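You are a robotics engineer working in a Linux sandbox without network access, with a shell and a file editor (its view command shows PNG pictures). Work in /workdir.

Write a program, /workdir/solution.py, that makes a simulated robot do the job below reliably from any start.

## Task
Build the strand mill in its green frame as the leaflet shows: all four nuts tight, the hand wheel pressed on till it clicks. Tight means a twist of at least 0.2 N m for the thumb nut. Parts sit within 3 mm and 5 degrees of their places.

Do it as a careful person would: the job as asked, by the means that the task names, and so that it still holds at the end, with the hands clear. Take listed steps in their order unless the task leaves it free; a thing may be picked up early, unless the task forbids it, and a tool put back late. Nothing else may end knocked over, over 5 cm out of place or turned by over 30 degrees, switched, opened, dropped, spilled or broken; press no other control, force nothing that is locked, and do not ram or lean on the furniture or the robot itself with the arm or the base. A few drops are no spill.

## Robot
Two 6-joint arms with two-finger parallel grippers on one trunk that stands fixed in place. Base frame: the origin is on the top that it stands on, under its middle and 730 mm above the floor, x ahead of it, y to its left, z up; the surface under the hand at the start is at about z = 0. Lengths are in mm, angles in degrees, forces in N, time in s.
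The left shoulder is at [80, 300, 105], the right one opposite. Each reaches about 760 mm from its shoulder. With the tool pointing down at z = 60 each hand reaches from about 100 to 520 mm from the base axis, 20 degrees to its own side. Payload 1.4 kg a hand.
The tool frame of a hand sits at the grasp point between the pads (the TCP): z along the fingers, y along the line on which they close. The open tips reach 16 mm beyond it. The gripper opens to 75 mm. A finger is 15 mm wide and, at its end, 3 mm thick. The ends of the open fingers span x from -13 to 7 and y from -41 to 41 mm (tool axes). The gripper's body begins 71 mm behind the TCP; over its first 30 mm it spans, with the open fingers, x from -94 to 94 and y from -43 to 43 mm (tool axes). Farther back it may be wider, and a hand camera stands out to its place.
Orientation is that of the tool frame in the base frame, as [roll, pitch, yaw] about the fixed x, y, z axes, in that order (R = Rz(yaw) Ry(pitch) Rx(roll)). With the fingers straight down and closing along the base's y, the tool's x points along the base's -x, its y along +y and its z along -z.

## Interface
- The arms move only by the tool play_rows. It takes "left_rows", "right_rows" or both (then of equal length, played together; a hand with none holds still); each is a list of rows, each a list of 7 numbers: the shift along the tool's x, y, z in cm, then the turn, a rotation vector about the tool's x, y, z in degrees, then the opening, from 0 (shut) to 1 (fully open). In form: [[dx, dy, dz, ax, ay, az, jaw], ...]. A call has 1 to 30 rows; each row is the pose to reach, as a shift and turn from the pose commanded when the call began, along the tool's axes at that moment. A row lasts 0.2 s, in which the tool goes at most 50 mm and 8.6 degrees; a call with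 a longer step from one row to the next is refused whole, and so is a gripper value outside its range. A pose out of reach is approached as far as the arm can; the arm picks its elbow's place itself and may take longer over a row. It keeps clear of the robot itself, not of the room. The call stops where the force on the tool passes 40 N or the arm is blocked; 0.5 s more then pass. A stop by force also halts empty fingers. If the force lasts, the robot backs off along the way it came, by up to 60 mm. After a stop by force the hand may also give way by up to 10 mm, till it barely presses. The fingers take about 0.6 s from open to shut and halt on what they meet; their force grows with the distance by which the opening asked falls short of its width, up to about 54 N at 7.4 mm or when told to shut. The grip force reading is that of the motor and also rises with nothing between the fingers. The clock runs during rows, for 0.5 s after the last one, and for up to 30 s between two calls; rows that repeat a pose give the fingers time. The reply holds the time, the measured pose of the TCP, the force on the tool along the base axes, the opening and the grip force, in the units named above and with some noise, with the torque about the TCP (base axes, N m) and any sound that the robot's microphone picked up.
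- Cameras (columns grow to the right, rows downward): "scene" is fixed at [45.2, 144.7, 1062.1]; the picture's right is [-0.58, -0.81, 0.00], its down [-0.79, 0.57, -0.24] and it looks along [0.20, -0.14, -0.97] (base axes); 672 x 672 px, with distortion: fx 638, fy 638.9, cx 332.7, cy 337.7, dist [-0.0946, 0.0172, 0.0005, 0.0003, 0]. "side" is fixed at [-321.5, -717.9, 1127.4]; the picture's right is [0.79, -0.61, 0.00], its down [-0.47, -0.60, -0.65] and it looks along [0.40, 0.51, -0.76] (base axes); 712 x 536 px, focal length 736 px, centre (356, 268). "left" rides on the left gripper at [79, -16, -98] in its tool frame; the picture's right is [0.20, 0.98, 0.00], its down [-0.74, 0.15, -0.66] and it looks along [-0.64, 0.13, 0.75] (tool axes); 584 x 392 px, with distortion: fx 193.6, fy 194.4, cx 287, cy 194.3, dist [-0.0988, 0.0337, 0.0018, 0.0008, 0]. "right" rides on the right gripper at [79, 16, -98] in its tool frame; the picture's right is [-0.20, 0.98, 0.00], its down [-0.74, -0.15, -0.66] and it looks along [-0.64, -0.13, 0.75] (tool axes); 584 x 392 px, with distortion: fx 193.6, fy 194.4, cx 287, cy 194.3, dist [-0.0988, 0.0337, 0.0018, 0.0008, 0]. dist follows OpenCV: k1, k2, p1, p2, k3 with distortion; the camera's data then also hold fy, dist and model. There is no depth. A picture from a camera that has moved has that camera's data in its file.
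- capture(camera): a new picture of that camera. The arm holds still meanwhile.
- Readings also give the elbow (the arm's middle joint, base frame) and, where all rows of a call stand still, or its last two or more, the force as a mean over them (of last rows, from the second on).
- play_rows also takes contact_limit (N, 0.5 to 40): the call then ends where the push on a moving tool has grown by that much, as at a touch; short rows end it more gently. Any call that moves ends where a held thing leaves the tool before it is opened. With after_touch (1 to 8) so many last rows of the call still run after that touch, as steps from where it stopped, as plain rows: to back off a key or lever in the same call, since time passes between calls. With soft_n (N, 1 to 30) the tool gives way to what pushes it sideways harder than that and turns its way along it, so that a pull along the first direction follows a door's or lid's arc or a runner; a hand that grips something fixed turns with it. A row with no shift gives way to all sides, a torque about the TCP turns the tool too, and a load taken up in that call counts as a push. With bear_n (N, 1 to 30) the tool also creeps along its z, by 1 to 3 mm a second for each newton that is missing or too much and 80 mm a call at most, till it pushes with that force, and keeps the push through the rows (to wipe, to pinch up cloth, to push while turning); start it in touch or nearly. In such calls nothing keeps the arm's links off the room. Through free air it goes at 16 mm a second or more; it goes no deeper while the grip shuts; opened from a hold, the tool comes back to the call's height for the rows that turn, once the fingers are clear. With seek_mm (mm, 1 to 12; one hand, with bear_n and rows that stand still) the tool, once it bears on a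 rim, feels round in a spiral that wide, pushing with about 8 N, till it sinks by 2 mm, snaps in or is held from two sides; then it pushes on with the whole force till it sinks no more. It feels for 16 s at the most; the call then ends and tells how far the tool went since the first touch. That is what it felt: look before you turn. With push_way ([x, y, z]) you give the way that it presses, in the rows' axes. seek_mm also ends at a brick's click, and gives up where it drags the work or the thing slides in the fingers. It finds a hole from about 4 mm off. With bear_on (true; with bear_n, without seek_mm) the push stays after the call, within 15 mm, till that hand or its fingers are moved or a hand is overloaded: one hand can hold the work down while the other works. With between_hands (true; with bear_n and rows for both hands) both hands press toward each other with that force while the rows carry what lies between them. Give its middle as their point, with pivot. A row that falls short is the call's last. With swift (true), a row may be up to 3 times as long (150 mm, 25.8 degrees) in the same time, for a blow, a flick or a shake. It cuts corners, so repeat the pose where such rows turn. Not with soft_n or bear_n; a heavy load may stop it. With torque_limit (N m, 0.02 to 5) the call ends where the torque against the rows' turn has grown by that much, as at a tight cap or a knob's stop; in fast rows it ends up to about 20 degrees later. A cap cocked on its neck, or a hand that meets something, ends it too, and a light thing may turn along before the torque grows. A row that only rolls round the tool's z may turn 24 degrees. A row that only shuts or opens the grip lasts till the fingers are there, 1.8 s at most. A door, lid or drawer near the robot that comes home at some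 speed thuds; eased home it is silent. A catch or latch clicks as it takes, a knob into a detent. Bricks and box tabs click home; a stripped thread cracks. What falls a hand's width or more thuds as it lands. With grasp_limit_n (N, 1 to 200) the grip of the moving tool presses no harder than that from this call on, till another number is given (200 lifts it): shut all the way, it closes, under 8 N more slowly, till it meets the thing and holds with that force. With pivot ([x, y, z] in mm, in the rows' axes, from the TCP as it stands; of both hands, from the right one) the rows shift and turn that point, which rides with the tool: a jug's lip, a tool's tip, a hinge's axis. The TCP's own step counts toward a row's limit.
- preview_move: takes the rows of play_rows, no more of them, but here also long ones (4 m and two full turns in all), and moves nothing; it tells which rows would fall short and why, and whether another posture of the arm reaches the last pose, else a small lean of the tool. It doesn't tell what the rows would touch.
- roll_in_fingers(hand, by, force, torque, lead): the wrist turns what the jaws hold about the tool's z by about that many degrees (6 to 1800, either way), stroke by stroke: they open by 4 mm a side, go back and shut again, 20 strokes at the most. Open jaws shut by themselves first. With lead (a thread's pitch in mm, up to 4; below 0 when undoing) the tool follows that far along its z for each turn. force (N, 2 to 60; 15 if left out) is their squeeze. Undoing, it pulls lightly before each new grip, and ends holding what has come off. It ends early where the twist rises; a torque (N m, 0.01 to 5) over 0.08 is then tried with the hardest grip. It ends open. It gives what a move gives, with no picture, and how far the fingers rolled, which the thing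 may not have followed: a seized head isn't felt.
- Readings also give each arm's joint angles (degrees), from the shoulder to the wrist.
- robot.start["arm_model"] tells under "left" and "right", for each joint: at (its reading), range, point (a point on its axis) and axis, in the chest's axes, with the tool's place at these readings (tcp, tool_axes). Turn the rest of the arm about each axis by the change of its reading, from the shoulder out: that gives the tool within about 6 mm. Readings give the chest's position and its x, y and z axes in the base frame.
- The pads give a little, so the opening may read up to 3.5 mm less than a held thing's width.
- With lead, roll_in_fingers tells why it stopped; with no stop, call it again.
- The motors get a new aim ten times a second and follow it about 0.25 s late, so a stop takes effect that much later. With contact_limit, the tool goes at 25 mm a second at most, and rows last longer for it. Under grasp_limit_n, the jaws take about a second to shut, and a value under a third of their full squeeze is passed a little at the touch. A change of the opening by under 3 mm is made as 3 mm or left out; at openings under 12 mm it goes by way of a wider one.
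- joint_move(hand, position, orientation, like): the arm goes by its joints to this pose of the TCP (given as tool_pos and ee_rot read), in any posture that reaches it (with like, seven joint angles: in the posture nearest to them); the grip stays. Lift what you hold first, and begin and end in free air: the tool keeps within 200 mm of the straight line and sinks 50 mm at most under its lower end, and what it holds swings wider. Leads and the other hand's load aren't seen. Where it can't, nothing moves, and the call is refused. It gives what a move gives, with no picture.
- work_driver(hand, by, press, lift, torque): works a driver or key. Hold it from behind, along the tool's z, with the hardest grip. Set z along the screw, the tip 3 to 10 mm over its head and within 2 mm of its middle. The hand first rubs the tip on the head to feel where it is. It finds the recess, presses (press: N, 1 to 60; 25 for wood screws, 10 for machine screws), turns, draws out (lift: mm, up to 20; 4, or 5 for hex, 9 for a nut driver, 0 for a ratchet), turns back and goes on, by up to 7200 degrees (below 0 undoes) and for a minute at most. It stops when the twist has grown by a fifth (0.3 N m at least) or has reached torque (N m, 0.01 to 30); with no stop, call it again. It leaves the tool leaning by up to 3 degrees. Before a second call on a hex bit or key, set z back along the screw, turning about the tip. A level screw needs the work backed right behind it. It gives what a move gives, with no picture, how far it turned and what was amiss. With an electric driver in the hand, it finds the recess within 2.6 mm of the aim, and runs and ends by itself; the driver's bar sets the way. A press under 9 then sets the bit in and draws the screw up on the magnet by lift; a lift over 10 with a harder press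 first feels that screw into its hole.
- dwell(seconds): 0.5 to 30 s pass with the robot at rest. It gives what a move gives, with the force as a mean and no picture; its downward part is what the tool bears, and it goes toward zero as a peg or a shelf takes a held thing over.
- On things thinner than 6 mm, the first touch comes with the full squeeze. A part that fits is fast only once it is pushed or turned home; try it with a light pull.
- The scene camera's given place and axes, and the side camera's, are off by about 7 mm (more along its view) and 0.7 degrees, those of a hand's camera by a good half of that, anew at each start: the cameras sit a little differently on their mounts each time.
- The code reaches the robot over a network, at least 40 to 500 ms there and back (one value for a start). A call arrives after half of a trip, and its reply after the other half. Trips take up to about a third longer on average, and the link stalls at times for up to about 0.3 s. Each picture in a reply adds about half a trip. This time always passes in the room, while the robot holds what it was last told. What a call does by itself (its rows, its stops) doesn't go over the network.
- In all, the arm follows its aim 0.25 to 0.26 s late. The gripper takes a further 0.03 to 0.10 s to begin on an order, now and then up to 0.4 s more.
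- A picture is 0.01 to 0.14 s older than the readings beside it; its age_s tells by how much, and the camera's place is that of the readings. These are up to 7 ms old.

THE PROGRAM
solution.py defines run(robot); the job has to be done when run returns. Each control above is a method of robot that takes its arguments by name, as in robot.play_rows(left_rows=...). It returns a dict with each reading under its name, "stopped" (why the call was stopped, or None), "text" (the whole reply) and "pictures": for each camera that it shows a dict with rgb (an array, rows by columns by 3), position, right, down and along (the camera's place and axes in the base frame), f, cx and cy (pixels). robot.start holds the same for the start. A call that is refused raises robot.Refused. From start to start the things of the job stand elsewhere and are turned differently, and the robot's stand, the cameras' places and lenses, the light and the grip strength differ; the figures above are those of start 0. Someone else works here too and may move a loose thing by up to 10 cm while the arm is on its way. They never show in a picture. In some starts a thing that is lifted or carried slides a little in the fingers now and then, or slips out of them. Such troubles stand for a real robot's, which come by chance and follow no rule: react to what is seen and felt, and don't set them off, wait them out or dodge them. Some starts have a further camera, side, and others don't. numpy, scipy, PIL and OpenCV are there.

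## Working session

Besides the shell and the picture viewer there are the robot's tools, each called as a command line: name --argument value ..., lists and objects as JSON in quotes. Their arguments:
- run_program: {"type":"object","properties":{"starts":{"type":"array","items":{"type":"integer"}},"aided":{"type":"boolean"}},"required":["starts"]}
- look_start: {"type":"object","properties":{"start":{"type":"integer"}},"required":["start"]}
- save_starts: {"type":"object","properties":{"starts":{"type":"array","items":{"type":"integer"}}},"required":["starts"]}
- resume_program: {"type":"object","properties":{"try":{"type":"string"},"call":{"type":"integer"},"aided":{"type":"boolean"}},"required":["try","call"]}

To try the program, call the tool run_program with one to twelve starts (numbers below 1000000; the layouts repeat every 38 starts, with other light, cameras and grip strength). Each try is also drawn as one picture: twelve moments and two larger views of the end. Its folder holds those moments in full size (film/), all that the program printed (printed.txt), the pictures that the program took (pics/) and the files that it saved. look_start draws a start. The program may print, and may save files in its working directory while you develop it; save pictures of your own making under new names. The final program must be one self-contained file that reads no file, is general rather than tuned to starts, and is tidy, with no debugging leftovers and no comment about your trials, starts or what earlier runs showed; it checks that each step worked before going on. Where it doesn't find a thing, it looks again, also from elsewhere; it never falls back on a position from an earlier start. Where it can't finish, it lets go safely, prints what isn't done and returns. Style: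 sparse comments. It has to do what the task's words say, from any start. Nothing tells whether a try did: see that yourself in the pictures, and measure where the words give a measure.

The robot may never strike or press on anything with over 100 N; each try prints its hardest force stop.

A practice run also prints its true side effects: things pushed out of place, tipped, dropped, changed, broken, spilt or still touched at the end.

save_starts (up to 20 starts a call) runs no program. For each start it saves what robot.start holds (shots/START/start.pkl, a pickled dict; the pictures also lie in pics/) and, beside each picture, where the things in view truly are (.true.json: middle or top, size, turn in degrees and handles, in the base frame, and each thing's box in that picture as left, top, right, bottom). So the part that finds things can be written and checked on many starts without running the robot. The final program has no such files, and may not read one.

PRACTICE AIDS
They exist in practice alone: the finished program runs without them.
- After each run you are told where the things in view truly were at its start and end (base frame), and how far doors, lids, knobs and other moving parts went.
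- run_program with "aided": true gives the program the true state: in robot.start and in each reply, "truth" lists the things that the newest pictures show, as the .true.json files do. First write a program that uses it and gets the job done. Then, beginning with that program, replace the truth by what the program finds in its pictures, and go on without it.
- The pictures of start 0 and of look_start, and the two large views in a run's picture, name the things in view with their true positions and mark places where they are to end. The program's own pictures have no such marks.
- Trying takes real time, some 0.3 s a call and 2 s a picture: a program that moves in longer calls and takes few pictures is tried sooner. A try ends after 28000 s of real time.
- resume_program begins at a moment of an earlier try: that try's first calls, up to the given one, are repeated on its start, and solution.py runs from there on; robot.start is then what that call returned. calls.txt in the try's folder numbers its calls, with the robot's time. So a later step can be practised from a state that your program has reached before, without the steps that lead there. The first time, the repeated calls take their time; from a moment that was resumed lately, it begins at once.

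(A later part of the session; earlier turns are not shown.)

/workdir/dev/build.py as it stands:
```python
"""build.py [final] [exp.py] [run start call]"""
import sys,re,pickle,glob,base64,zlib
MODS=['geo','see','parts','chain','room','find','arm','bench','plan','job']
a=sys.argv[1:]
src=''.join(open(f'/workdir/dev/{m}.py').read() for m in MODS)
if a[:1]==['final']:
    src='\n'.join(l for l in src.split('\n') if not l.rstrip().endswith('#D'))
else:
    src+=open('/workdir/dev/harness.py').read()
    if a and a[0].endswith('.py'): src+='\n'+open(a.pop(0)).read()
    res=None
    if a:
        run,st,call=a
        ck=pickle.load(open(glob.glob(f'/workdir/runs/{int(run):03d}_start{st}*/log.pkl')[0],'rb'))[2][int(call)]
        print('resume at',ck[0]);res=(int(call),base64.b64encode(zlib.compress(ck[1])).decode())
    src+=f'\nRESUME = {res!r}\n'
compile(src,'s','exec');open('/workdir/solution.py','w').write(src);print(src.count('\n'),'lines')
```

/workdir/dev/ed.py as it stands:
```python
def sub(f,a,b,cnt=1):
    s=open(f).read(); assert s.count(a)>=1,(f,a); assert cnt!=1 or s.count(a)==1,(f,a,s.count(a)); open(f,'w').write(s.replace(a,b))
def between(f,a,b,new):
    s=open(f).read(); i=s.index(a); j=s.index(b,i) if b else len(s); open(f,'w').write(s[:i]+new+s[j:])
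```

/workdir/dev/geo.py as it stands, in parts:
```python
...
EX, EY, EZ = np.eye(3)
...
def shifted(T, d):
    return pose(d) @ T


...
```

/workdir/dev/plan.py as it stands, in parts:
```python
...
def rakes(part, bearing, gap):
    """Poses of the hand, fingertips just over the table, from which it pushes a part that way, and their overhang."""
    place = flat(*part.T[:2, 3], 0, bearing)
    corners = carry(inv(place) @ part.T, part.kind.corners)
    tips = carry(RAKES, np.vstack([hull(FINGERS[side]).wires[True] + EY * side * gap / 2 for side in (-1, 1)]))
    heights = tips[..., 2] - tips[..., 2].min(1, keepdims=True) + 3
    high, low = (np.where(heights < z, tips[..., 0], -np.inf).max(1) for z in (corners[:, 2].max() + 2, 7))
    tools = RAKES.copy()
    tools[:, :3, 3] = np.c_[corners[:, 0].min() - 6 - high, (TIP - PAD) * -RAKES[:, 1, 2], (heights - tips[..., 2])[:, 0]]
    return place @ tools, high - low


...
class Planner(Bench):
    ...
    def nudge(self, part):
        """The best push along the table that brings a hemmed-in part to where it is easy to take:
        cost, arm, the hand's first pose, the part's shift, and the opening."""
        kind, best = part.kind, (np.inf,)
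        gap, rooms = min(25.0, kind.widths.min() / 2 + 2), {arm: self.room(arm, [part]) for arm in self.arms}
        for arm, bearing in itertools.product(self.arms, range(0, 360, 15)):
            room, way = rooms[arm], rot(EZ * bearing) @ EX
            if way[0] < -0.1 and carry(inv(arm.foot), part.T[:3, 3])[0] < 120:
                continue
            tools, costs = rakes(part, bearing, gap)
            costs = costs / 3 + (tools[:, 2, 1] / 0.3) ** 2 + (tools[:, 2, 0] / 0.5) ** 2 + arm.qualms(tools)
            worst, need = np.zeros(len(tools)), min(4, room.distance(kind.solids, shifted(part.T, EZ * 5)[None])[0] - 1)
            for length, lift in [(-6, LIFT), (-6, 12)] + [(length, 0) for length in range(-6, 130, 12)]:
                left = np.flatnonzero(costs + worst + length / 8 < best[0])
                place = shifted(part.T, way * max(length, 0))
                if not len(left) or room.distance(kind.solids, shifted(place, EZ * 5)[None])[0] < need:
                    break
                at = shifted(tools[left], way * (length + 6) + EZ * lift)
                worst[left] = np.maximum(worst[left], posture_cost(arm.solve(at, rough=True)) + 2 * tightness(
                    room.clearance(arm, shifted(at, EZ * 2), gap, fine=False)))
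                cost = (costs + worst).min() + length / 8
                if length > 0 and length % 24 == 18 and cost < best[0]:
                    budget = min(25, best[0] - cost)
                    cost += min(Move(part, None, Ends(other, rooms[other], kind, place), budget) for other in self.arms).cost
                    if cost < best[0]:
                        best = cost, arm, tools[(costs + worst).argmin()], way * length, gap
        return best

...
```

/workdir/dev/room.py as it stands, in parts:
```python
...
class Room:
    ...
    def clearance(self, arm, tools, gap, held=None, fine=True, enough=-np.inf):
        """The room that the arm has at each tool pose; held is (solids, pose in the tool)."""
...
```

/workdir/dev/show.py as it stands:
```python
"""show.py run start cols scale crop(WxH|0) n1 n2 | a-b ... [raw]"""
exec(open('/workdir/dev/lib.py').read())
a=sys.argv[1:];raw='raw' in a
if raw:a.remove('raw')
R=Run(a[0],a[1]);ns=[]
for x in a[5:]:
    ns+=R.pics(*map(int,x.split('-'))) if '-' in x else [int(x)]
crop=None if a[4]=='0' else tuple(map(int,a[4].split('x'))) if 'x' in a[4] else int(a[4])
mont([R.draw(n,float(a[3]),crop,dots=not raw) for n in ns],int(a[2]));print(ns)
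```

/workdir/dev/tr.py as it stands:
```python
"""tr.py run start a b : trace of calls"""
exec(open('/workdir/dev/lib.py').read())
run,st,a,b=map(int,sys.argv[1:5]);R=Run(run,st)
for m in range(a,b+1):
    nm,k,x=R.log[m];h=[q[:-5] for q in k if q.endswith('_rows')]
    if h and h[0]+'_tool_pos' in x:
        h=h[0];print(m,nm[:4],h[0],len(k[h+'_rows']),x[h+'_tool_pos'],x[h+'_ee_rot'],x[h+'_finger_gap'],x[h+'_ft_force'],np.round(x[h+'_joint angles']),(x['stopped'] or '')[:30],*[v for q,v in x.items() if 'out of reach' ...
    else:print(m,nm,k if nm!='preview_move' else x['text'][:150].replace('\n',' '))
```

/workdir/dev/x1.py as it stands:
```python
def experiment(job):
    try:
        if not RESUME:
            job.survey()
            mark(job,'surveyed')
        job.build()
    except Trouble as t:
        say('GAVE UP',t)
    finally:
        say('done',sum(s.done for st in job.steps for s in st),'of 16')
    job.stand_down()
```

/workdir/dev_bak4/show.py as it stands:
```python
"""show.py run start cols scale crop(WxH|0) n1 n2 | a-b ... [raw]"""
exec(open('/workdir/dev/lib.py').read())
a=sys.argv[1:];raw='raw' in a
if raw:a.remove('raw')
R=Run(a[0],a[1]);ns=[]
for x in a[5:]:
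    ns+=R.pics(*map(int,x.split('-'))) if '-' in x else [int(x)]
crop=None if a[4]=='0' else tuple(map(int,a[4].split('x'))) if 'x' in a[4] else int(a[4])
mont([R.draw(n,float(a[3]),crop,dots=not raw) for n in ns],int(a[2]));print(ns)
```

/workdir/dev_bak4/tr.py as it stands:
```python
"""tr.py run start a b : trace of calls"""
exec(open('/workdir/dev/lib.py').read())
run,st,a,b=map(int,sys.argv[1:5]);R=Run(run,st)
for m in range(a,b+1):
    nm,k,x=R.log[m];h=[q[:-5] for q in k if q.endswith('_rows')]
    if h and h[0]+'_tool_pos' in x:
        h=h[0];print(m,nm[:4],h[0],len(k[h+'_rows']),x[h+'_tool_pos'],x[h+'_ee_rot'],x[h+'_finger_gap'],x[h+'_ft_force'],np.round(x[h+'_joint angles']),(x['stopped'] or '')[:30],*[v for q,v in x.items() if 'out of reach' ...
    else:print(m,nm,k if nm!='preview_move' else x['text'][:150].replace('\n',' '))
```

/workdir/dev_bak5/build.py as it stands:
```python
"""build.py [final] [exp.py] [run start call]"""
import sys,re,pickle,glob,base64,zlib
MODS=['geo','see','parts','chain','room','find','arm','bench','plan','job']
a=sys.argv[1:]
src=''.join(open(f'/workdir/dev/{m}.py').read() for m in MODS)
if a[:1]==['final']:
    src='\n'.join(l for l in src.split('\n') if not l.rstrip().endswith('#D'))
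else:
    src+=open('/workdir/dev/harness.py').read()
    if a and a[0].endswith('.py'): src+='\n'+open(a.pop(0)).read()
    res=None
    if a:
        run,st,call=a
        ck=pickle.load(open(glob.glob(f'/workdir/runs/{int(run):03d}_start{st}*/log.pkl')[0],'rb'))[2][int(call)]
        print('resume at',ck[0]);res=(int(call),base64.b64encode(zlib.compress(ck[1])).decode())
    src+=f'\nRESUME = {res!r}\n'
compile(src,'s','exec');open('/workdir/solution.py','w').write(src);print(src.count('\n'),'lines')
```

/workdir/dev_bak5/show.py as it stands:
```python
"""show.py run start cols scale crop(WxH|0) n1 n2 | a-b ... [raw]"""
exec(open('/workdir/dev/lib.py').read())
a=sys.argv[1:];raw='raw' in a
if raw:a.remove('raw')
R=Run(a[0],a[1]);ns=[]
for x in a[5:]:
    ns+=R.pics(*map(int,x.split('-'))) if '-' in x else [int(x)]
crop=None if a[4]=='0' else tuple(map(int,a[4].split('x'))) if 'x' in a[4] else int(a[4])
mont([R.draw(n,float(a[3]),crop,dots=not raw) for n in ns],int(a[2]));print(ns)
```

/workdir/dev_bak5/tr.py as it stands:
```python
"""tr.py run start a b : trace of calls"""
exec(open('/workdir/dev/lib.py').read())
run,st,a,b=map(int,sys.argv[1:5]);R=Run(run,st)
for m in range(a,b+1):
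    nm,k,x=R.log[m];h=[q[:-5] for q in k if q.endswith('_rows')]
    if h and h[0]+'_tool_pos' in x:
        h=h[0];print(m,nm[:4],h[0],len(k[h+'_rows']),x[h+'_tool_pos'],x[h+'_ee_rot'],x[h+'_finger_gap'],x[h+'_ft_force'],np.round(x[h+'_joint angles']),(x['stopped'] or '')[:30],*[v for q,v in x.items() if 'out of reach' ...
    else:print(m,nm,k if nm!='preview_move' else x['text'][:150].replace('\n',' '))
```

run_program --starts '[4,63]' --aided true

```text
start 4: the program ran to its end; ended at 205 s after 78 calls; force stops 0; side effects: none; picture: runs/034_start4/film.png
truly, at the start (base frame, mm): brass bearing block middle [283.0, -14.0, 13.0], turned 134.0 degrees; black spacer block middle [443.0, 13.0, 16.0], turned -7.0 degrees; brass bearing block middle [341.0, 252.0, 13.0], turned -84.0 degrees; brass bearing block middle [433.0, 88.0, 13.0], turned -9.0 degrees; black spacer block middle [502.0, 403.0, 16.0], turned -126.0 degrees; brass bearing block middle [432.0, 296.0, 13.0], turned -72.0 degrees; steel roller middle [253.0, 434.0, 25.0], turned 0.0 degrees; red rubber roller middle [317.0, 445.0, 25.0], turned 0.0 degrees; clamp bar middle [365.0, -46.0, 18.0], turned -90.0 degrees; clamp bar middle [365.0, -104.0, 18.0], turned -90.0 degrees; blue strand guide middle [335.0, -210.0, 46.0], turned -90.0 degrees; thumb nut middle [224.0, 245.0, 8.0], turned -168.0 degrees; thumb nut middle [207.0, -237.0, 8.0], turned 31.0 degrees; thumb nut middle [47.0, -150.0, 8.0], turned 86.0 degrees; thumb nut middle [462.0, -172.0, 8.0], turned -126.0 degrees; wooden hand wheel middle [477.0, -243.0, 16.0], turned 168.0 degrees
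truly, at the end (base frame, mm): brass bearing block middle [283.0, -14.0, 13.0], turned 134.0 degrees; black spacer block middle [443.0, 13.0, 16.0], turned -7.0 degrees; brass bearing block middle [341.0, 252.0, 13.0], turned -84.0 degrees; brass bearing block middle [429.0, 75.0, 13.0], turned -15.0 degrees; black spacer block middle [502.0, 403.0, 16.0], turned -126.0 degrees; brass bearing block middle [432.0, 296.0, 13.0], turned -72.0 degrees; steel roller middle [253.0, 434.0, 25.0], turned 0.0 degrees; red rubber roller middle [317.0, 445.0, 25.0], turned 0.0 degrees; clamp bar middle [365.0, -46.0, 18.0], turned -90.0 degrees; clamp bar middle [365.0, -104.0, 18.0], turned -90.0 degrees; blue strand guide middle [335.0, -210.0, 46.0], turned -90.0 degrees; thumb nut middle [224.0, 245.0, 8.0], turned -168.0 degrees; thumb nut middle [207.0, -237.0, 8.0], turned 31.0 degrees; thumb nut middle [105.0, -150.0, 8.0], turned 72.0 degrees; thumb nut middle [465.0, -185.0, 8.0], turned -135.0 degrees; wooden hand wheel middle [420.0, -225.0, 16.0], turned 166.0 degrees
nudge thumb nut [-290.25 -261.12    8.  ] 23.34142247467363
pushed thumb nut left [66.  0.  0.] [-0.7   1.82 -0.64 -0.4  -0.14  0.1 ] [-1.1  1.8  0. ] 32
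moved [61.45  0.96  0.  ] up 1.00 True
nudge thumb nut [ 128.61 -283.06    8.  ] 6.886827120795133
pushed thumb nut right [  4.66 -17.39   0.  ] [-0.28  1.09  2.45 -0.29 -0.02  0.03] [-2.7 -0.6 -1.3] 49
moved [  2.91 -12.91   0.  ] up 1.00 True
nudge brass block [ 97.5  -21.08  13.  ] 5.653835563884755
pushed brass block left [ -4.66 -17.39   0.  ] [-3.35  0.62 -0.65  0.3  -1.01  0.26] [-0.9  0.6  1.7] 65
moved [ -3.86 -15.31   0.  ] up 1.00 True
78 ^^^^^^^^^^^^^^^^^^^^^^^^^^^^^^
  File "solution.py", line 1800, in inspect
    self.forget(part)
    ~~~~~~~~~~~^^^^^^
  File "solution.py", line 1409, in forget
    self.parts.remove(part)
    ~~~~~~~~~~~~~~~~~^^^^^^
ValueError: list.remove(x): x not in list

calls 78 cpu 15

start 63: the program ran to its end; ended at 158 s after 75 calls; force stops 0; side effects: none; picture: runs/034_start63/film.png
truly, at the start (base frame, mm): brass bearing block middle [218.0, 230.0, 13.0], turned 91.0 degrees; black spacer block middle [392.0, 310.0, 16.0], turned 59.0 degrees; brass bearing block middle [382.0, 243.0, 13.0], turned -111.0 degrees; brass bearing block middle [494.0, 355.0, 13.0], turned 31.0 degrees; black spacer block middle [197.0, 174.0, 16.0], turned -4.0 degrees; brass bearing block middle [269.0, 298.0, 13.0], turned -73.0 degrees; steel roller middle [253.0, 434.0, 25.0], turned 0.0 degrees; red rubber roller middle [317.0, 445.0, 25.0], turned 0.0 degrees; clamp bar middle [365.0, -46.0, 18.0], turned -90.0 degrees; clamp bar middle [365.0, -104.0, 18.0], turned -90.0 degrees; blue strand guide middle [335.0, -210.0, 46.0], turned -90.0 degrees; thumb nut middle [409.0, 143.0, 8.0], turned 43.0 degrees; thumb nut middle [458.0, -182.0, 8.0], turned -117.0 degrees; thumb nut middle [121.0, 126.0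, 8.0], turned -97.0 degrees; thumb nut middle [119.0, -216.0, 8.0], turned 158.0 degrees; wooden hand wheel middle [423.0, -305.0, 16.0], turned 149.0 degrees
truly, at the end (base frame, mm): brass bearing block middle [218.0, 230.0, 13.0], turned 91.0 degrees; black spacer block middle [392.0, 310.0, 16.0], turned 59.0 degrees; brass bearing block middle [382.0, 243.0, 13.0], turned -111.0 degrees; brass bearing block middle [487.0, 348.0, 13.0], turned 45.0 degrees; black spacer block middle [197.0, 174.0, 16.0], turned -4.0 degrees; brass bearing block middle [269.0, 298.0, 13.0], turned -73.0 degrees; steel roller middle [253.0, 434.0, 25.0], turned 0.0 degrees; red rubber roller middle [317.0, 445.0, 25.0], turned 0.0 degrees; clamp bar middle [365.0, -46.0, 18.0], turned -90.0 degrees; clamp bar middle [365.0, -104.0, 18.0], turned -90.0 degrees; blue strand guide middle [335.0, -210.0, 46.0], turned -90.0 degrees; thumb nut middle [409.0, 143.0, 8.0], turned 43.0 degrees; thumb nut middle [459.0, -169.0, 8.0], turned -115.0 degrees; thumb nut middle [121.0, 126.0, 8.0], turned -97.0 degrees; thumb nut middle [119.0, -216.0, 8.0], turned 158.0 degrees; wooden hand wheel middle [425.0, -304.0, 16.0], turned 149.0 degrees
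nudge thumb nut [-217.73 -328.71    8.  ] inf
nudge thumb nut [ 123.61 -293.39    8.  ] 6.447619047619062
pushed thumb nut right [ 0. 18.  0.] [-0.88 -0.3   0.45 -0.15 -0.14 -0.27] [-3.  -0.6  0.9] 32
moved [ 0.35 13.47  0.  ] up 1.00 True
nudge brass block [158.2  249.92  13.  ] 6.47605442176872
pushed brass block left [-12.73 -12.73   0.  ] [ 0.09 -1.32  1.1  -0.05 -0.03  0.1 ] [5.4 2.6 0.3] 51
moved [-8.06 -8.87  0.  ] up 1.00 True
nudge hand wheel [  88.87 -417.28   24.5 ] 5.089377763859696
pushed hand wheel right [ 9.   15.59  0.  ] [-16.1   -0.98  -3.5    0.    -4.39   1.29] [ -9.1 -11.   16.6] 67
moved [1.93 0.5  0.  ] up 1.00 True
calls 75 cpu 15
```

```bash
cd /workdir/dev && python3 tr.py 34 63 60 72 | cut -c1-200; python3 show.py 34 63 3 1 0 60-72 raw
```

```text
60 capture {'camera': 'right'}
61 play r 19 [403.0, -346.4, 51.4] [-179.7, -15.9, 58.8] 13.0 [0.2, 0.1, 1.0] [-22.  14.   0. 110.  54.  74.  99.] 
62 capture {'camera': 'right'}
63 play r 4 [401.5, -347.0, 29.8] [-179.6, -15.9, 58.7] 13.0 [0.2, 0.6, 1.0] [-22.  15.   0. 114.  49.  74.  99.] 
64 play r 2 [403.1, -346.2, 29.4] [-179.6, -15.9, 58.3] 13.0 [-1.9, 0.6, -0.5] [-22.  16.   0. 114.  49.  74. 100.] 
65 capture {'camera': 'right'}
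66 play r 3 [403.5, -345.9, 18.2] [-179.7, -15.9, 58.4] 13.0 [0.4, -0.6, 1.3] [-22.  17.   0. 115.  46.  74. 100.] 
67 play r 6 [405.9, -338.9, 16.6] [-179.3, -11.3, 57.2] 12.7 [-9.1, -11.0, 16.6] [-19.  17.   0. 114.  48.  79. 104.] 
68 play r 3 [410.9, -333.8, 20.0] [-179.2, -14.9, 57.8] 13.0 [-1.2, -0.4, 0.7] [-19.  17.   0. 114.  47.  75. 103.] 
69 play r 5 [411.8, -333.6, 49.3] [-179.1, -14.9, 57.8] 13.0 [0.5, -0.2, -1.4] [-19.  15.   0. 109.  53.  75. 103.] 
70 play r 19 [434.2, -285.9, 104.9] [178.6, 10.5, 179.7] 75.0 [3.7, 0.2, 0.9] [ 2. 23.  0. 81. 66. 89.  2.] 
71 capture {'camera': 'right'}
72 play r 11 [429.9, -278.0, 103.2] [178.9, 19.2, 120.0] 75.0 [3.4, 0.9, 1.2] [  5.  17.   0.  89.  65. 107.  64.] 
[60, 62, 65, 71]
```

View /workdir/m1.png

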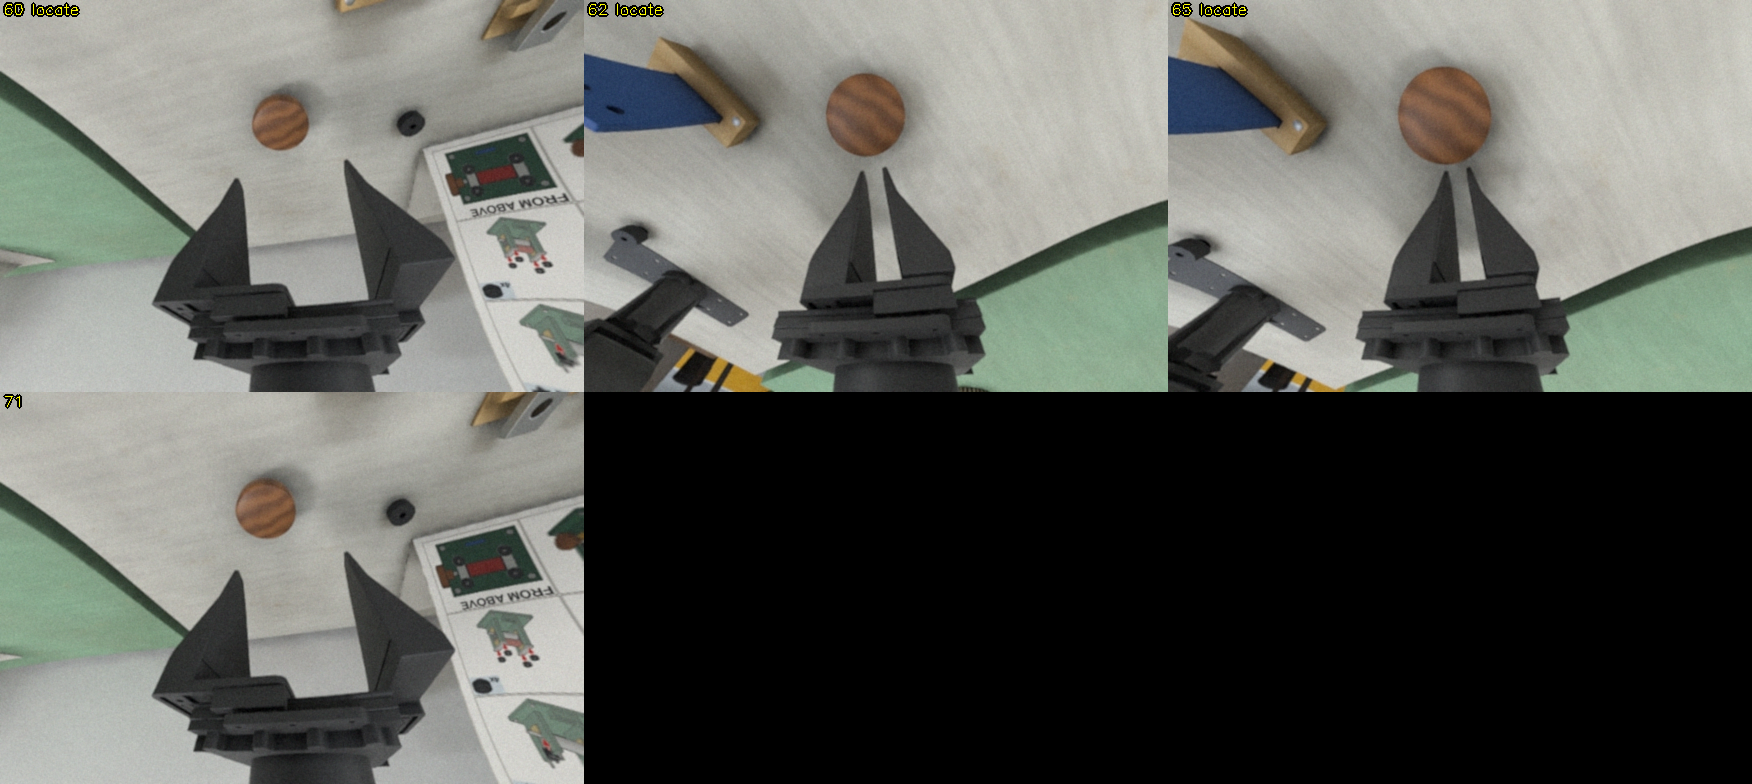

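```bash
cd /workdir/dev && python3 - <<'EOF'
from ed import *
sub('plan.py','''    heights = tips[..., 2] - tips[..., 2].min(1, keepdims=True) + 3
    high, low = (np.where(heights < z, tips[..., 0], -np.inf).max(1) for z in (corners[:, 2].max() + 2, 7))''','''    top = corners[:, 2].max()
    heights = tips[..., 2] - tips[..., 2].min(1, keepdims=True) + np.clip(0.3 * top, 2.5, 8)
    high, low = (np.where(heights < z, tips[..., 0], -np.inf).max(1) for z in (top + 2, 4 + 0.3 * top))''')
sub('plan.py','room.clearance(arm, shifted(at, EZ * 2), gap, fine=False)))','room.clearance(arm, shifted(at, EZ), gap, fine=False)))')
EOF
python3 build.py x1.py
```

```text
2403 lines
```

run_program --starts '[42,101,24,26,27,29,30,31]' --aided true

```text
start 42: the program ran to its end; ended at 1908 s after 1016 calls; force stops 0; side effects: none; picture: runs/035_start42/film.png
truly, at the start (base frame, mm): brass bearing block middle [283.0, -14.0, 13.0], turned 134.0 degrees; black spacer block middle [443.0, 13.0, 16.0], turned -7.0 degrees; brass bearing block middle [341.0, 252.0, 13.0], turned -84.0 degrees; brass bearing block middle [433.0, 88.0, 13.0], turned -9.0 degrees; black spacer block middle [502.0, 403.0, 16.0], turned -126.0 degrees; brass bearing block middle [432.0, 296.0, 13.0], turned -72.0 degrees; steel roller middle [253.0, 434.0, 25.0], turned 0.0 degrees; red rubber roller middle [317.0, 445.0, 25.0], turned 0.0 degrees; clamp bar middle [365.0, -46.0, 18.0], turned -90.0 degrees; clamp bar middle [365.0, -104.0, 18.0], turned -90.0 degrees; blue strand guide middle [335.0, -210.0, 46.0], turned -90.0 degrees; thumb nut middle [224.0, 245.0, 8.0], turned -168.0 degrees; thumb nut middle [207.0, -237.0, 8.0], turned 31.0 degrees; thumb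 nut middle [47.0, -150.0, 8.0], turned 86.0 degrees; thumb nut middle [462.0, -172.0, 8.0], turned -126.0 degrees; wooden hand wheel middle [477.0, -243.0, 16.0], turned 168.0 degrees
truly, at the end (base frame, mm): brass bearing block middle [335.0, 65.0, 58.0], turned 90.0 degrees; black spacer block middle [335.0, 65.0, 87.0], turned -90.0 degrees; brass bearing block middle [335.0, 155.0, 115.0], turned -90.0 degrees; brass bearing block middle [335.0, 155.0, 58.0], turned 90.0 degrees; black spacer block middle [335.0, 155.0, 87.0], turned -90.0 degrees; brass bearing block middle [335.0, 65.0, 115.0], turned -90.0 degrees; steel roller middle [335.0, 101.0, 71.0], turned 0.0 degrees; red rubber roller middle [335.0, 111.0, 102.0], turned -180.0 degrees; clamp bar middle [335.0, 155.0, 132.0], turned -91.0 degrees; clamp bar middle [335.0, 65.0, 132.0], turned -89.0 degrees; blue strand guide middle [277.0, 110.0, 57.0], turned -90.0 degrees; thumb nut middle [309.0, 155.0, 144.0], turned 126.0 degrees; thumb nut middle [361.0, 155.0, 144.0], turned 73.0 degrees; thumb nut middle [361.0, 65.0, 144.0], turned 156.0 degrees; thumb nut middle [309.0, 65.0, 144.0], turned 149.0 degrees; wooden hand wheel middle [336.0, 31.0, 71.0], turned -180.0 degrees
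set down steel roller [ -98.76 -165.63] -3 130
TROUBLE 203 the spacer block is not where it was
forget spacer block [107.92 -96.45  15.5 ] 211
part spacer block [ 122.13 -190.67   15.5 ] 79 1.0 0.89 0.82 211
peck right spacer block [0. 0.] [-0.32 -0.37] -2.8 238
peck right spacer block [1. 1.] [0.73 1.05] -1.1 242
peck right spacer block [ 1. -1.] [ 1.62 -0.56] -0.9 246
!stopped 274 stopped in row 7 (left hand): the held thing left the tool; the commanded pose is now the measured o
TROUBLE 274 the left arm stopped in row 7 (left hand): the held thing left the tool; the commanded pos
forget red roller [  0.26 283.43 113.64] 274
part red roller [-41.76 329.19  24.49] 138 1.0 0.57 0.64 276
!stopped 353 stopped in row 8 (left hand): the held thing left the tool; the commanded pose is now the measured o
!sound 353 thud
TROUBLE 353 the left arm stopped in row 8 (left hand): the held thing left the tool; the commanded pos
forget brass block [ 69.88  71.87 172.21] 353
part brass block [ 91.88 136.17  13.  ] -165 -1.0 0.53 0.29 355
!stopped 368 stopped in row 5 (left hand): the held thing left the tool; the commanded pose is now the measured o
TROUBLE 368 the left arm stopped in row 5 (left hand): the held thing left the tool; the commanded pos
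forget brass block [ 93.58 135.55  43.7 ] 368
part brass block [ 86.18 122.81  13.  ] -167 -1.0 0.51 0.29 370
!stopped 411 stopped in row 5 (left hand): the held thing left the tool; the commanded pose is now the measured o
TROUBLE 411 the left arm stopped in row 5 (left hand): the held thing left the tool; the commanded pos
forget clamp bar [  30.14 -155.61   47.03] 411
part clamp bar [  33.17 -155.29   12.99] 9 1.0 0.66 0.65 414
peck front right thumb nut [0. 0.] [0.49 0.06] 0.1 719
TROUBLE 818 there is no way to take a thumb nut
!sound 980 snap
done 16 of 16
calls 1016 cpu 87

start 101: the program ran to its end; ended at 1776 s after 932 calls; force stops 0; side effects: none; picture: runs/035_start101/film.png
truly, at the start (base frame, mm): brass bearing block middle [218.0, 230.0, 13.0], turned 91.0 degrees; black spacer block middle [392.0, 310.0, 16.0], turned 59.0 degrees; brass bearing block middle [382.0, 243.0, 13.0], turned -111.0 degrees; brass bearing block middle [494.0, 355.0, 13.0], turned 31.0 degrees; black spacer block middle [197.0, 174.0, 16.0], turned -4.0 degrees; brass bearing block middle [269.0, 298.0, 13.0], turned -73.0 degrees; steel roller middle [253.0, 434.0, 25.0], turned 0.0 degrees; red rubber roller middle [317.0, 445.0, 25.0], turned 0.0 degrees; clamp bar middle [365.0, -46.0, 18.0], turned -90.0 degrees; clamp bar middle [365.0, -104.0, 18.0], turned -90.0 degrees; blue strand guide middle [335.0, -210.0, 46.0], turned -90.0 degrees; thumb nut middle [409.0, 143.0, 8.0], turned 43.0 degrees; thumb nut middle [458.0, -182.0, 8.0], turned -117.0 degrees; thumb nut middle [121.0, 126.0, 8.0], turned -97.0 degrees; thumb nut middle [119.0, -216.0, 8.0], turned 158.0 degrees; wooden hand wheel middle [423.0, -305.0, 16.0],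 turned 149.0 degrees
truly, at the end (base frame, mm): brass bearing block middle [335.0, 155.0, 58.0], turned 90.0 degrees; black spacer block middle [335.0, 65.0, 87.0], turned 90.0 degrees; brass bearing block middle [335.0, 65.0, 115.0], turned -90.0 degrees; brass bearing block middle [335.0, 65.0, 58.0], turned 90.0 degrees; black spacer block middle [335.0, 155.0, 87.0], turned 90.0 degrees; brass bearing block middle [335.0, 155.0, 115.0], turned -90.0 degrees; steel roller middle [335.0, 101.0, 71.0], turned 0.0 degrees; red rubber roller middle [335.0, 109.0, 102.0], turned -180.0 degrees; clamp bar middle [335.0, 155.0, 132.0], turned -89.0 degrees; clamp bar middle [334.0, 65.0, 132.0], turned -90.0 degrees; blue strand guide middle [277.0, 110.0, 57.0], turned -90.0 degrees; thumb nut middle [361.0, 155.0, 144.0], turned 128.0 degrees; thumb nut middle [361.0, 65.0, 144.0], turned -177.0 degrees; thumb nut middle [309.0, 155.0, 144.0], turned -160.0 degrees; thumb nut middle [309.0, 65.0, 144.0], turned -74.0 degrees; wooden hand wheel middle [336.0, 31.0, 71.0], turned -180.0 degrees
doubt lower left brass block 0.28 n5 [-0.05  0.01 -1.15] 58
set down steel roller [ 82.81 291.39] -5 122
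peck back right thumb nut [0. 0.] [0.28 1.06] 0.3 501
TROUBLE 705 there is no way to take a thumb nut
set down thumb nut [-188.46  -86.31] -3 734
peck hand wheel [0. 0.] [ 2.52 -0.24] -4.7 883
!sound 898 snap
done 16 of 16
calls 932 cpu 123

start 24: the program ran to its end; ended at 1712 s after 611 calls; force stops 0; side effects: none; picture: runs/035_start24/film.png
truly, at the start (base frame, mm): brass bearing block middle [423.0, 180.0, 13.0], turned 98.0 degrees; black spacer block middle [182.0, 83.0, 16.0], turned 158.0 degrees; brass bearing block middle [296.0, 152.0, 13.0], turned -96.0 degrees; brass bearing block middle [447.0, 339.0, 13.0], turned 18.0 degrees; black spacer block middle [447.0, 114.0, 16.0], turned 84.0 degrees; brass bearing block middle [257.0, 226.0, 13.0], turned -59.0 degrees; steel roller middle [253.0, 334.0, 25.0], turned 0.0 degrees; red rubber roller middle [317.0, 345.0, 25.0], turned 0.0 degrees; clamp bar middle [365.0, -146.0, 18.0], turned -90.0 degrees; clamp bar middle [365.0, -204.0, 18.0], turned -90.0 degrees; blue strand guide middle [335.0, -310.0, 46.0], turned -90.0 degrees; thumb nut middle [450.0, -19.0, 8.0], turned -88.0 degrees; thumb nut middle [237.0, -157.0, 8.0], turned -36.0 degrees; thumb nut middle [228.0, -339.0, 8.0], turned -42.0 degrees; thumb nut middle [332.0, -432.0, 8.0], turned -87.0 degrees; wooden hand wheel middle [144.0, -144.0, 16.0], turned -176.0 degrees
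truly, at the end (base frame, mm): brass bearing block middle [335.0, -35.0, 58.0], turned 90.0 degrees; black spacer block middle [335.0, 55.0, 87.0], turned -90.0 degrees; brass bearing block middle [296.0, 152.0, 13.0], turned -96.0 degrees; brass bearing block middle [335.0, 55.0, 58.0], turned 90.0 degrees; black spacer block middle [335.0, -35.0, 87.0], turned 90.0 degrees; brass bearing block middle [335.0, 55.0, 115.0], turned -90.0 degrees; steel roller middle [335.0, -1.0, 71.0], turned 180.0 degrees; red rubber roller middle [335.0, 10.0, 102.0], turned -180.0 degrees; clamp bar middle [365.0, -146.0, 18.0], turned -90.0 degrees; clamp bar middle [365.0, -204.0, 18.0], turned -90.0 degrees; blue strand guide middle [335.0, -310.0, 46.0], turned -90.0 degrees; thumb nut middle [450.0, -19.0, 8.0], turned -88.0 degrees; thumb nut middle [237.0, -157.0, 8.0], turned -36.0 degrees; thumb nut middle [228.0, -339.0, 8.0], turned -42.0 degrees; thumb nut middle [332.0, -432.0, 8.0], turned -87.0 degrees; wooden hand wheel middle [144.0, -144.0, 16.0], turned -176.0 degrees
rocked left spacer block 3 18 1.8 165
GAVE UP the brass block takes too many tries
done 7 of 16
calls 611 cpu 209

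start 26: the program ran to its end; ended at 2143 s after 1005 calls; force stops 0; side effects: none; picture: runs/035_start26/film.png
truly, at the start (base frame, mm): brass bearing block middle [458.0, 34.0, 13.0], turned 125.0 degrees; black spacer block middle [183.0, 191.0, 16.0], turned 167.0 degrees; brass bearing block middle [396.0, 122.0, 13.0], turned -85.0 degrees; brass bearing block middle [236.0, 121.0, 13.0], turned 172.0 degrees; black spacer block middle [408.0, 388.0, 16.0], turned 28.0 degrees; brass bearing block middle [467.0, 203.0, 13.0], turned -108.0 degrees; steel roller middle [253.0, 334.0, 25.0], turned 0.0 degrees; red rubber roller middle [317.0, 345.0, 25.0], turned 0.0 degrees; clamp bar middle [365.0, -146.0, 18.0], turned -90.0 degrees; clamp bar middle [365.0, -204.0, 18.0], turned -90.0 degrees; blue strand guide middle [335.0, -310.0, 46.0], turned -90.0 degrees; thumb nut middle [225.0, 1.0, 8.0], turned 21.0 degrees; thumb nut middle [216.0, -166.0, 8.0], turned 130.0 degrees; thumb nut middle [139.0, -29.0, 8.0], turned 72.0 degrees; thumb nut middle [425.0, -29.0, 8.0], turned 75.0 degrees; wooden hand wheel middle [427.0, -293.0, 16.0], turned 177.0 degrees
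truly, at the end (base frame, mm): brass bearing block middle [335.0, -35.0, 58.0], turned 90.0 degrees; black spacer block middle [335.0, 55.0, 87.0], turned -90.0 degrees; brass bearing block middle [335.0, -35.0, 115.0], turned -90.0 degrees; brass bearing block middle [335.0, 55.0, 58.0], turned -90.0 degrees; black spacer block middle [335.0, -35.0, 87.0], turned 90.0 degrees; brass bearing block middle [335.0, 55.0, 115.0], turned -90.0 degrees; steel roller middle [335.0, 1.0, 71.0], turned 0.0 degrees; red rubber roller middle [335.0, 11.0, 102.0], turned -180.0 degrees; clamp bar middle [334.0, 55.0, 132.0], turned -90.0 degrees; clamp bar middle [335.0, -35.0, 132.0], turned -90.0 degrees; blue strand guide middle [276.0, 10.0, 57.0], turned -90.0 degrees; thumb nut middle [361.0, 55.0, 144.0], turned -28.0 degrees; thumb nut middle [309.0, -35.0, 144.0], turned 99.0 degrees; thumb nut middle [309.0, 55.0, 144.0], turned -178.0 degrees; thumb nut middle [361.0, -35.0, 144.0], turned -57.0 degrees; wooden hand wheel middle [335.0, -69.0, 71.0], turned 0.0 degrees
set down brass block [-186.34 -115.85] -5 83
peck lower right brass block [0. 0.] [0.07 0.37] -4.0 112
peck right spacer block [0. 0.] [-0.27 -0.09] -3.9 234
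peck back right thumb nut [0. 0.] [ 1.16 -0.62] 0.4 833
peck back right thumb nut [-1.  0.] [ 0.19 -1.01] 0.0 837
peck back right thumb nut [0. 1.] [1.07 0.19] 0.0 841
slid hand wheel 944 [-1.22  0.32  1.71  1.23 -0.62 -1.46]
!sound 972 snap
done 16 of 16
calls 1005 cpu 104

start 27: the program ran to its end; ended at 13 s after 3 calls; force stops 1, the hardest at 40 N; side effects: none; picture: runs/035_start27/film.png
truly, at the start (base frame, mm): brass bearing block middle [432.0, 369.0, 13.0], turned -52.0 degrees; black spacer block middle [459.0, 220.0, 16.0], turned 76.0 degrees; brass bearing block middle [420.0, 294.0, 13.0], turned -161.0 degrees; brass bearing block middle [306.0, 471.0, 13.0], turned 17.0 degrees; black spacer block middle [543.0, 229.0, 16.0], turned -110.0 degrees; brass bearing block middle [508.0, 276.0, 13.0], turned -162.0 degrees; steel roller middle [557.0, 411.0, 25.0], turned -45.0 degrees; red rubber roller middle [610.0, 373.0, 25.0], turned -45.0 degrees; clamp bar middle [296.0, -8.0, 18.0], turned -135.0 degrees; clamp bar middle [255.0, -49.0, 18.0], turned -135.0 degrees; blue strand guide middle [159.0, -103.0, 46.0], turned -135.0 degrees; thumb nut middle [277.0, 192.0, 8.0], turned 5.0 degrees; thumb nut middle [244.0, 257.0, 8.0], turned 42.0 degrees; thumb nut middle [66.0, -139.0, 8.0], turned 12.0 degrees; thumb nut middle [309.0, 293.0, 8.0], turned 123.0 degrees; wooden hand wheel middle [119.0, 59.0, 16.0], turned 131.0 degrees
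truly, at the end (base frame, mm): brass bearing block middle [432.0, 369.0, 13.0], turned -52.0 degrees; black spacer block middle [459.0, 220.0, 16.0], turned 76.0 degrees; brass bearing block middle [420.0, 294.0, 13.0], turned -161.0 degrees; brass bearing block middle [306.0, 471.0, 13.0], turned 17.0 degrees; black spacer block middle [543.0, 229.0, 16.0], turned -110.0 degrees; brass bearing block middle [508.0, 276.0, 13.0], turned -162.0 degrees; steel roller middle [557.0, 411.0, 25.0], turned -45.0 degrees; red rubber roller middle [610.0, 373.0, 25.0], turned -45.0 degrees; clamp bar middle [296.0, -8.0, 18.0], turned -135.0 degrees; clamp bar middle [255.0, -49.0, 18.0], turned -135.0 degrees; blue strand guide middle [159.0, -103.0, 46.0], turned -135.0 degrees; thumb nut middle [277.0, 192.0, 8.0], turned 5.0 degrees; thumb nut middle [244.0, 257.0, 8.0], turned 42.0 degrees; thumb nut middle [66.0, -139.0, 8.0], turned 12.0 degrees; thumb nut middle [309.0, 293.0, 8.0], turned 123.0 degrees; wooden hand wheel middle [119.0, 59.0, 16.0], turned 131.0 degrees
!stopped 2 stopped in row 21 (right hand): the force on the tool passed its limit at 40 N (the readings are fro
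GAVE UP the right arm stopped in row 21 (right hand): the force on the tool passed its limit at 40 N (the readings are from after the stop); the commanded pose is now the measured one
done 0 of 16
calls 3 cpu 0

start 29: the program ran to its end; ended at 1802 s after 922 calls; force stops 0; side effects: none; picture: runs/035_start29/film.png
truly, at the start (base frame, mm): brass bearing block middle [165.0, 49.0, 13.0], turned 89.0 degrees; black spacer block middle [422.0, 197.0, 16.0], turned 99.0 degrees; brass bearing block middle [291.0, 164.0, 13.0], turned -55.0 degrees; brass bearing block middle [483.0, 237.0, 13.0], turned 103.0 degrees; black spacer block middle [212.0, -45.0, 16.0], turned 162.0 degrees; brass bearing block middle [451.0, 117.0, 13.0], turned -88.0 degrees; steel roller middle [253.0, 334.0, 25.0], turned 0.0 degrees; red rubber roller middle [317.0, 345.0, 25.0], turned 0.0 degrees; clamp bar middle [365.0, -146.0, 18.0], turned -90.0 degrees; clamp bar middle [365.0, -204.0, 18.0], turned -90.0 degrees; blue strand guide middle [335.0, -310.0, 46.0], turned -90.0 degrees; thumb nut middle [503.0, -290.0, 8.0], turned -101.0 degrees; thumb nut middle [159.0, -109.0, 8.0], turned 0.0 degrees; thumb nut middle [479.0, -396.0, 8.0], turned 44.0 degrees; thumb nut middle [458.0, -83.0, 8.0], turned -173.0 degrees; wooden hand wheel middle [219.0, -421.0, 16.0], turned -84.0 degrees
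truly, at the end (base frame, mm): brass bearing block middle [335.0, -35.0, 58.0], turned -90.0 degrees; black spacer block middle [335.0, 55.0, 87.0], turned 90.0 degrees; brass bearing block middle [335.0, -35.0, 115.0], turned -91.0 degrees; brass bearing block middle [335.0, 55.0, 58.0], turned 90.0 degrees; black spacer block middle [335.0, -35.0, 87.0], turned 90.0 degrees; brass bearing block middle [335.0, 55.0, 115.0], turned -90.0 degrees; steel roller middle [335.0, 1.0, 71.0], turned 180.0 degrees; red rubber roller middle [335.0, 10.0, 102.0], turned 180.0 degrees; clamp bar middle [335.0, 55.0, 132.0], turned -90.0 degrees; clamp bar middle [334.0, -35.0, 132.0], turned -90.0 degrees; blue strand guide middle [276.0, 10.0, 57.0], turned 90.0 degrees; thumb nut middle [361.0, 55.0, 144.0], turned -138.0 degrees; thumb nut middle [309.0, 55.0, 144.0], turned 72.0 degrees; thumb nut middle [309.0, -35.0, 144.0], turned -6.0 degrees; thumb nut middle [361.0, -35.0, 144.0], turned 125.0 degrees; wooden hand wheel middle [335.0, -69.0, 71.0], turned 0.0 degrees
doubt lower left brass block 0.35 n9 [-0.03 -0.21 -0.7 ] 67
doubt left spacer block 0.43 n5 [-0.01 -0.13 -0.63] 180
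TROUBLE 744 the fingers missed the back left thumb nut
TROUBLE 753 the fingers missed the back left thumb nut
!sound 880 snap
peck strand guide [0. 0.] [ 0.04 -0.8 ] -2.4 907
peck strand guide [0.5 1. ] [0.8 1.2] -1.4 911
done 16 of 16
calls 922 cpu 51

start 30: the program ran to its end; ended at 2369 s after 1031 calls; force stops 0; side effects: none; picture: runs/035_start30/film.png
truly, at the start (base frame, mm): brass bearing block middle [336.0, 362.0, 13.0], turned 111.0 degrees; black spacer block middle [241.0, 289.0, 16.0], turned -94.0 degrees; brass bearing block middle [383.0, 171.0, 13.0], turned -128.0 degrees; brass bearing block middle [74.0, 86.0, 13.0], turned -96.0 degrees; black spacer block middle [282.0, 219.0, 16.0], turned -43.0 degrees; brass bearing block middle [214.0, 188.0, 13.0], turned -67.0 degrees; steel roller middle [203.0, 384.0, 25.0], turned 0.0 degrees; red rubber roller middle [267.0, 395.0, 25.0], turned 0.0 degrees; clamp bar middle [315.0, -96.0, 18.0], turned -90.0 degrees; clamp bar middle [315.0, -154.0, 18.0], turned -90.0 degrees; blue strand guide middle [285.0, -260.0, 46.0], turned -90.0 degrees; thumb nut middle [381.0, 118.0, 8.0], turned -87.0 degrees; thumb nut middle [195.0, -219.0, 8.0], turned -134.0 degrees; thumb nut middle [147.0, 99.0, 8.0], turned -140.0 degrees; thumb nut middle [401.0, -216.0, 8.0], turned -108.0 degrees; wooden hand wheel middle [14.0, -106.0, 16.0], turned 124.0 degrees
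truly, at the end (base frame, mm): brass bearing block middle [285.0, 105.0, 58.0], turned 90.0 degrees; black spacer block middle [285.0, 15.0, 87.0], turned 90.0 degrees; brass bearing block middle [285.0, 15.0, 115.0], turned -90.0 degrees; brass bearing block middle [285.0, 15.0, 58.0], turned -90.0 degrees; black spacer block middle [285.0, 105.0, 87.0], turned -90.0 degrees; brass bearing block middle [285.0, 105.0, 115.0], turned -90.0 degrees; steel roller middle [285.0, 51.0, 71.0], turned 180.0 degrees; red rubber roller middle [285.0, 61.0, 102.0], turned -180.0 degrees; clamp bar middle [285.0, 105.0, 132.0], turned -90.0 degrees; clamp bar middle [284.0, 16.0, 132.0], turned -90.0 degrees; blue strand guide middle [227.0, 60.0, 57.0], turned 90.0 degrees; thumb nut middle [311.0, 105.0, 144.0], turned -26.0 degrees; thumb nut middle [259.0, 15.0, 144.0], turned -147.0 degrees; thumb nut middle [259.0, 105.0, 144.0], turned -100.0 degrees; thumb nut middle [311.0, 15.0, 144.0], turned -56.0 degrees; wooden hand wheel middle [285.0, -19.0, 71.0], turned 0.0 degrees
doubt lower left brass block 0.18 n11 [-0.02  0.09 -0.23] 61
peck hand wheel [0. 0.] [1.1  0.37] -3.8 977
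!sound 993 snap
done 16 of 16
calls 1031 cpu 77

start 31: the program ran to its end; ended at 2079 s after 942 calls; force stops 0; side effects: none; picture: runs/035_start31/film.png
truly, at the start (base frame, mm): brass bearing block middle [180.0, -19.0, 13.0], turned -117.0 degrees; black spacer block middle [260.0, 444.0, 16.0], turned 115.0 degrees; brass bearing block middle [425.0, 38.0, 13.0], turned -93.0 degrees; brass bearing block middle [275.0, -110.0, 13.0], turned -51.0 degrees; black spacer block middle [451.0, -96.0, 16.0], turned -54.0 degrees; brass bearing block middle [392.0, 210.0, 13.0], turned -67.0 degrees; steel roller middle [253.0, 334.0, 25.0], turned 0.0 degrees; red rubber roller middle [317.0, 345.0, 25.0], turned 0.0 degrees; clamp bar middle [365.0, -146.0, 18.0], turned -90.0 degrees; clamp bar middle [365.0, -204.0, 18.0], turned -90.0 degrees; blue strand guide middle [335.0, -310.0, 46.0], turned -90.0 degrees; thumb nut middle [266.0, 143.0, 8.0], turned 141.0 degrees; thumb nut middle [365.0, 142.0, 8.0], turned 47.0 degrees; thumb nut middle [434.0, -323.0, 8.0], turned -136.0 degrees; thumb nut middle [269.0, -219.0, 8.0], turned -129.0 degrees; wooden hand wheel middle [88.0, -67.0, 16.0], turned 175.0 degrees
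truly, at the end (base frame, mm): brass bearing block middle [335.0, 55.0, 58.0], turned -90.0 degrees; black spacer block middle [335.0, 55.0, 87.0], turned 90.0 degrees; brass bearing block middle [335.0, -35.0, 115.0], turned -90.0 degrees; brass bearing block middle [335.0, -35.0, 58.0], turned -90.0 degrees; black spacer block middle [335.0, -35.0, 87.0], turned -90.0 degrees; brass bearing block middle [335.0, 55.0, 115.0], turned -90.0 degrees; steel roller middle [335.0, 1.0, 71.0], turned -180.0 degrees; red rubber roller middle [335.0, 9.0, 102.0], turned 180.0 degrees; clamp bar middle [334.0, 54.0, 132.0], turned -90.0 degrees; clamp bar middle [336.0, -36.0, 132.0], turned -90.0 degrees; blue strand guide middle [276.0, 10.0, 57.0], turned 90.0 degrees; thumb nut middle [361.0, 55.0, 144.0], turned 85.0 degrees; thumb nut middle [309.0, 55.0, 144.0], turned 80.0 degrees; thumb nut middle [309.0, -35.0, 144.0], turned 144.0 degrees; thumb nut middle [361.0, -35.0, 144.0], turned -167.0 degrees; wooden hand wheel middle [336.0, -69.0, 71.0], turned 0.0 degrees
set down brass block [-204.94   45.94] -5 81
peck red roller [0. 0.] [0.13 0.04] 1.1 252
set down brass block [-204.65   20.94] -5 316
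peck front right thumb nut [0. 0.] [ 0.92 -0.15] 0.2 665
!sound 905 snap
done 16 of 16
calls 942 cpu 58
```

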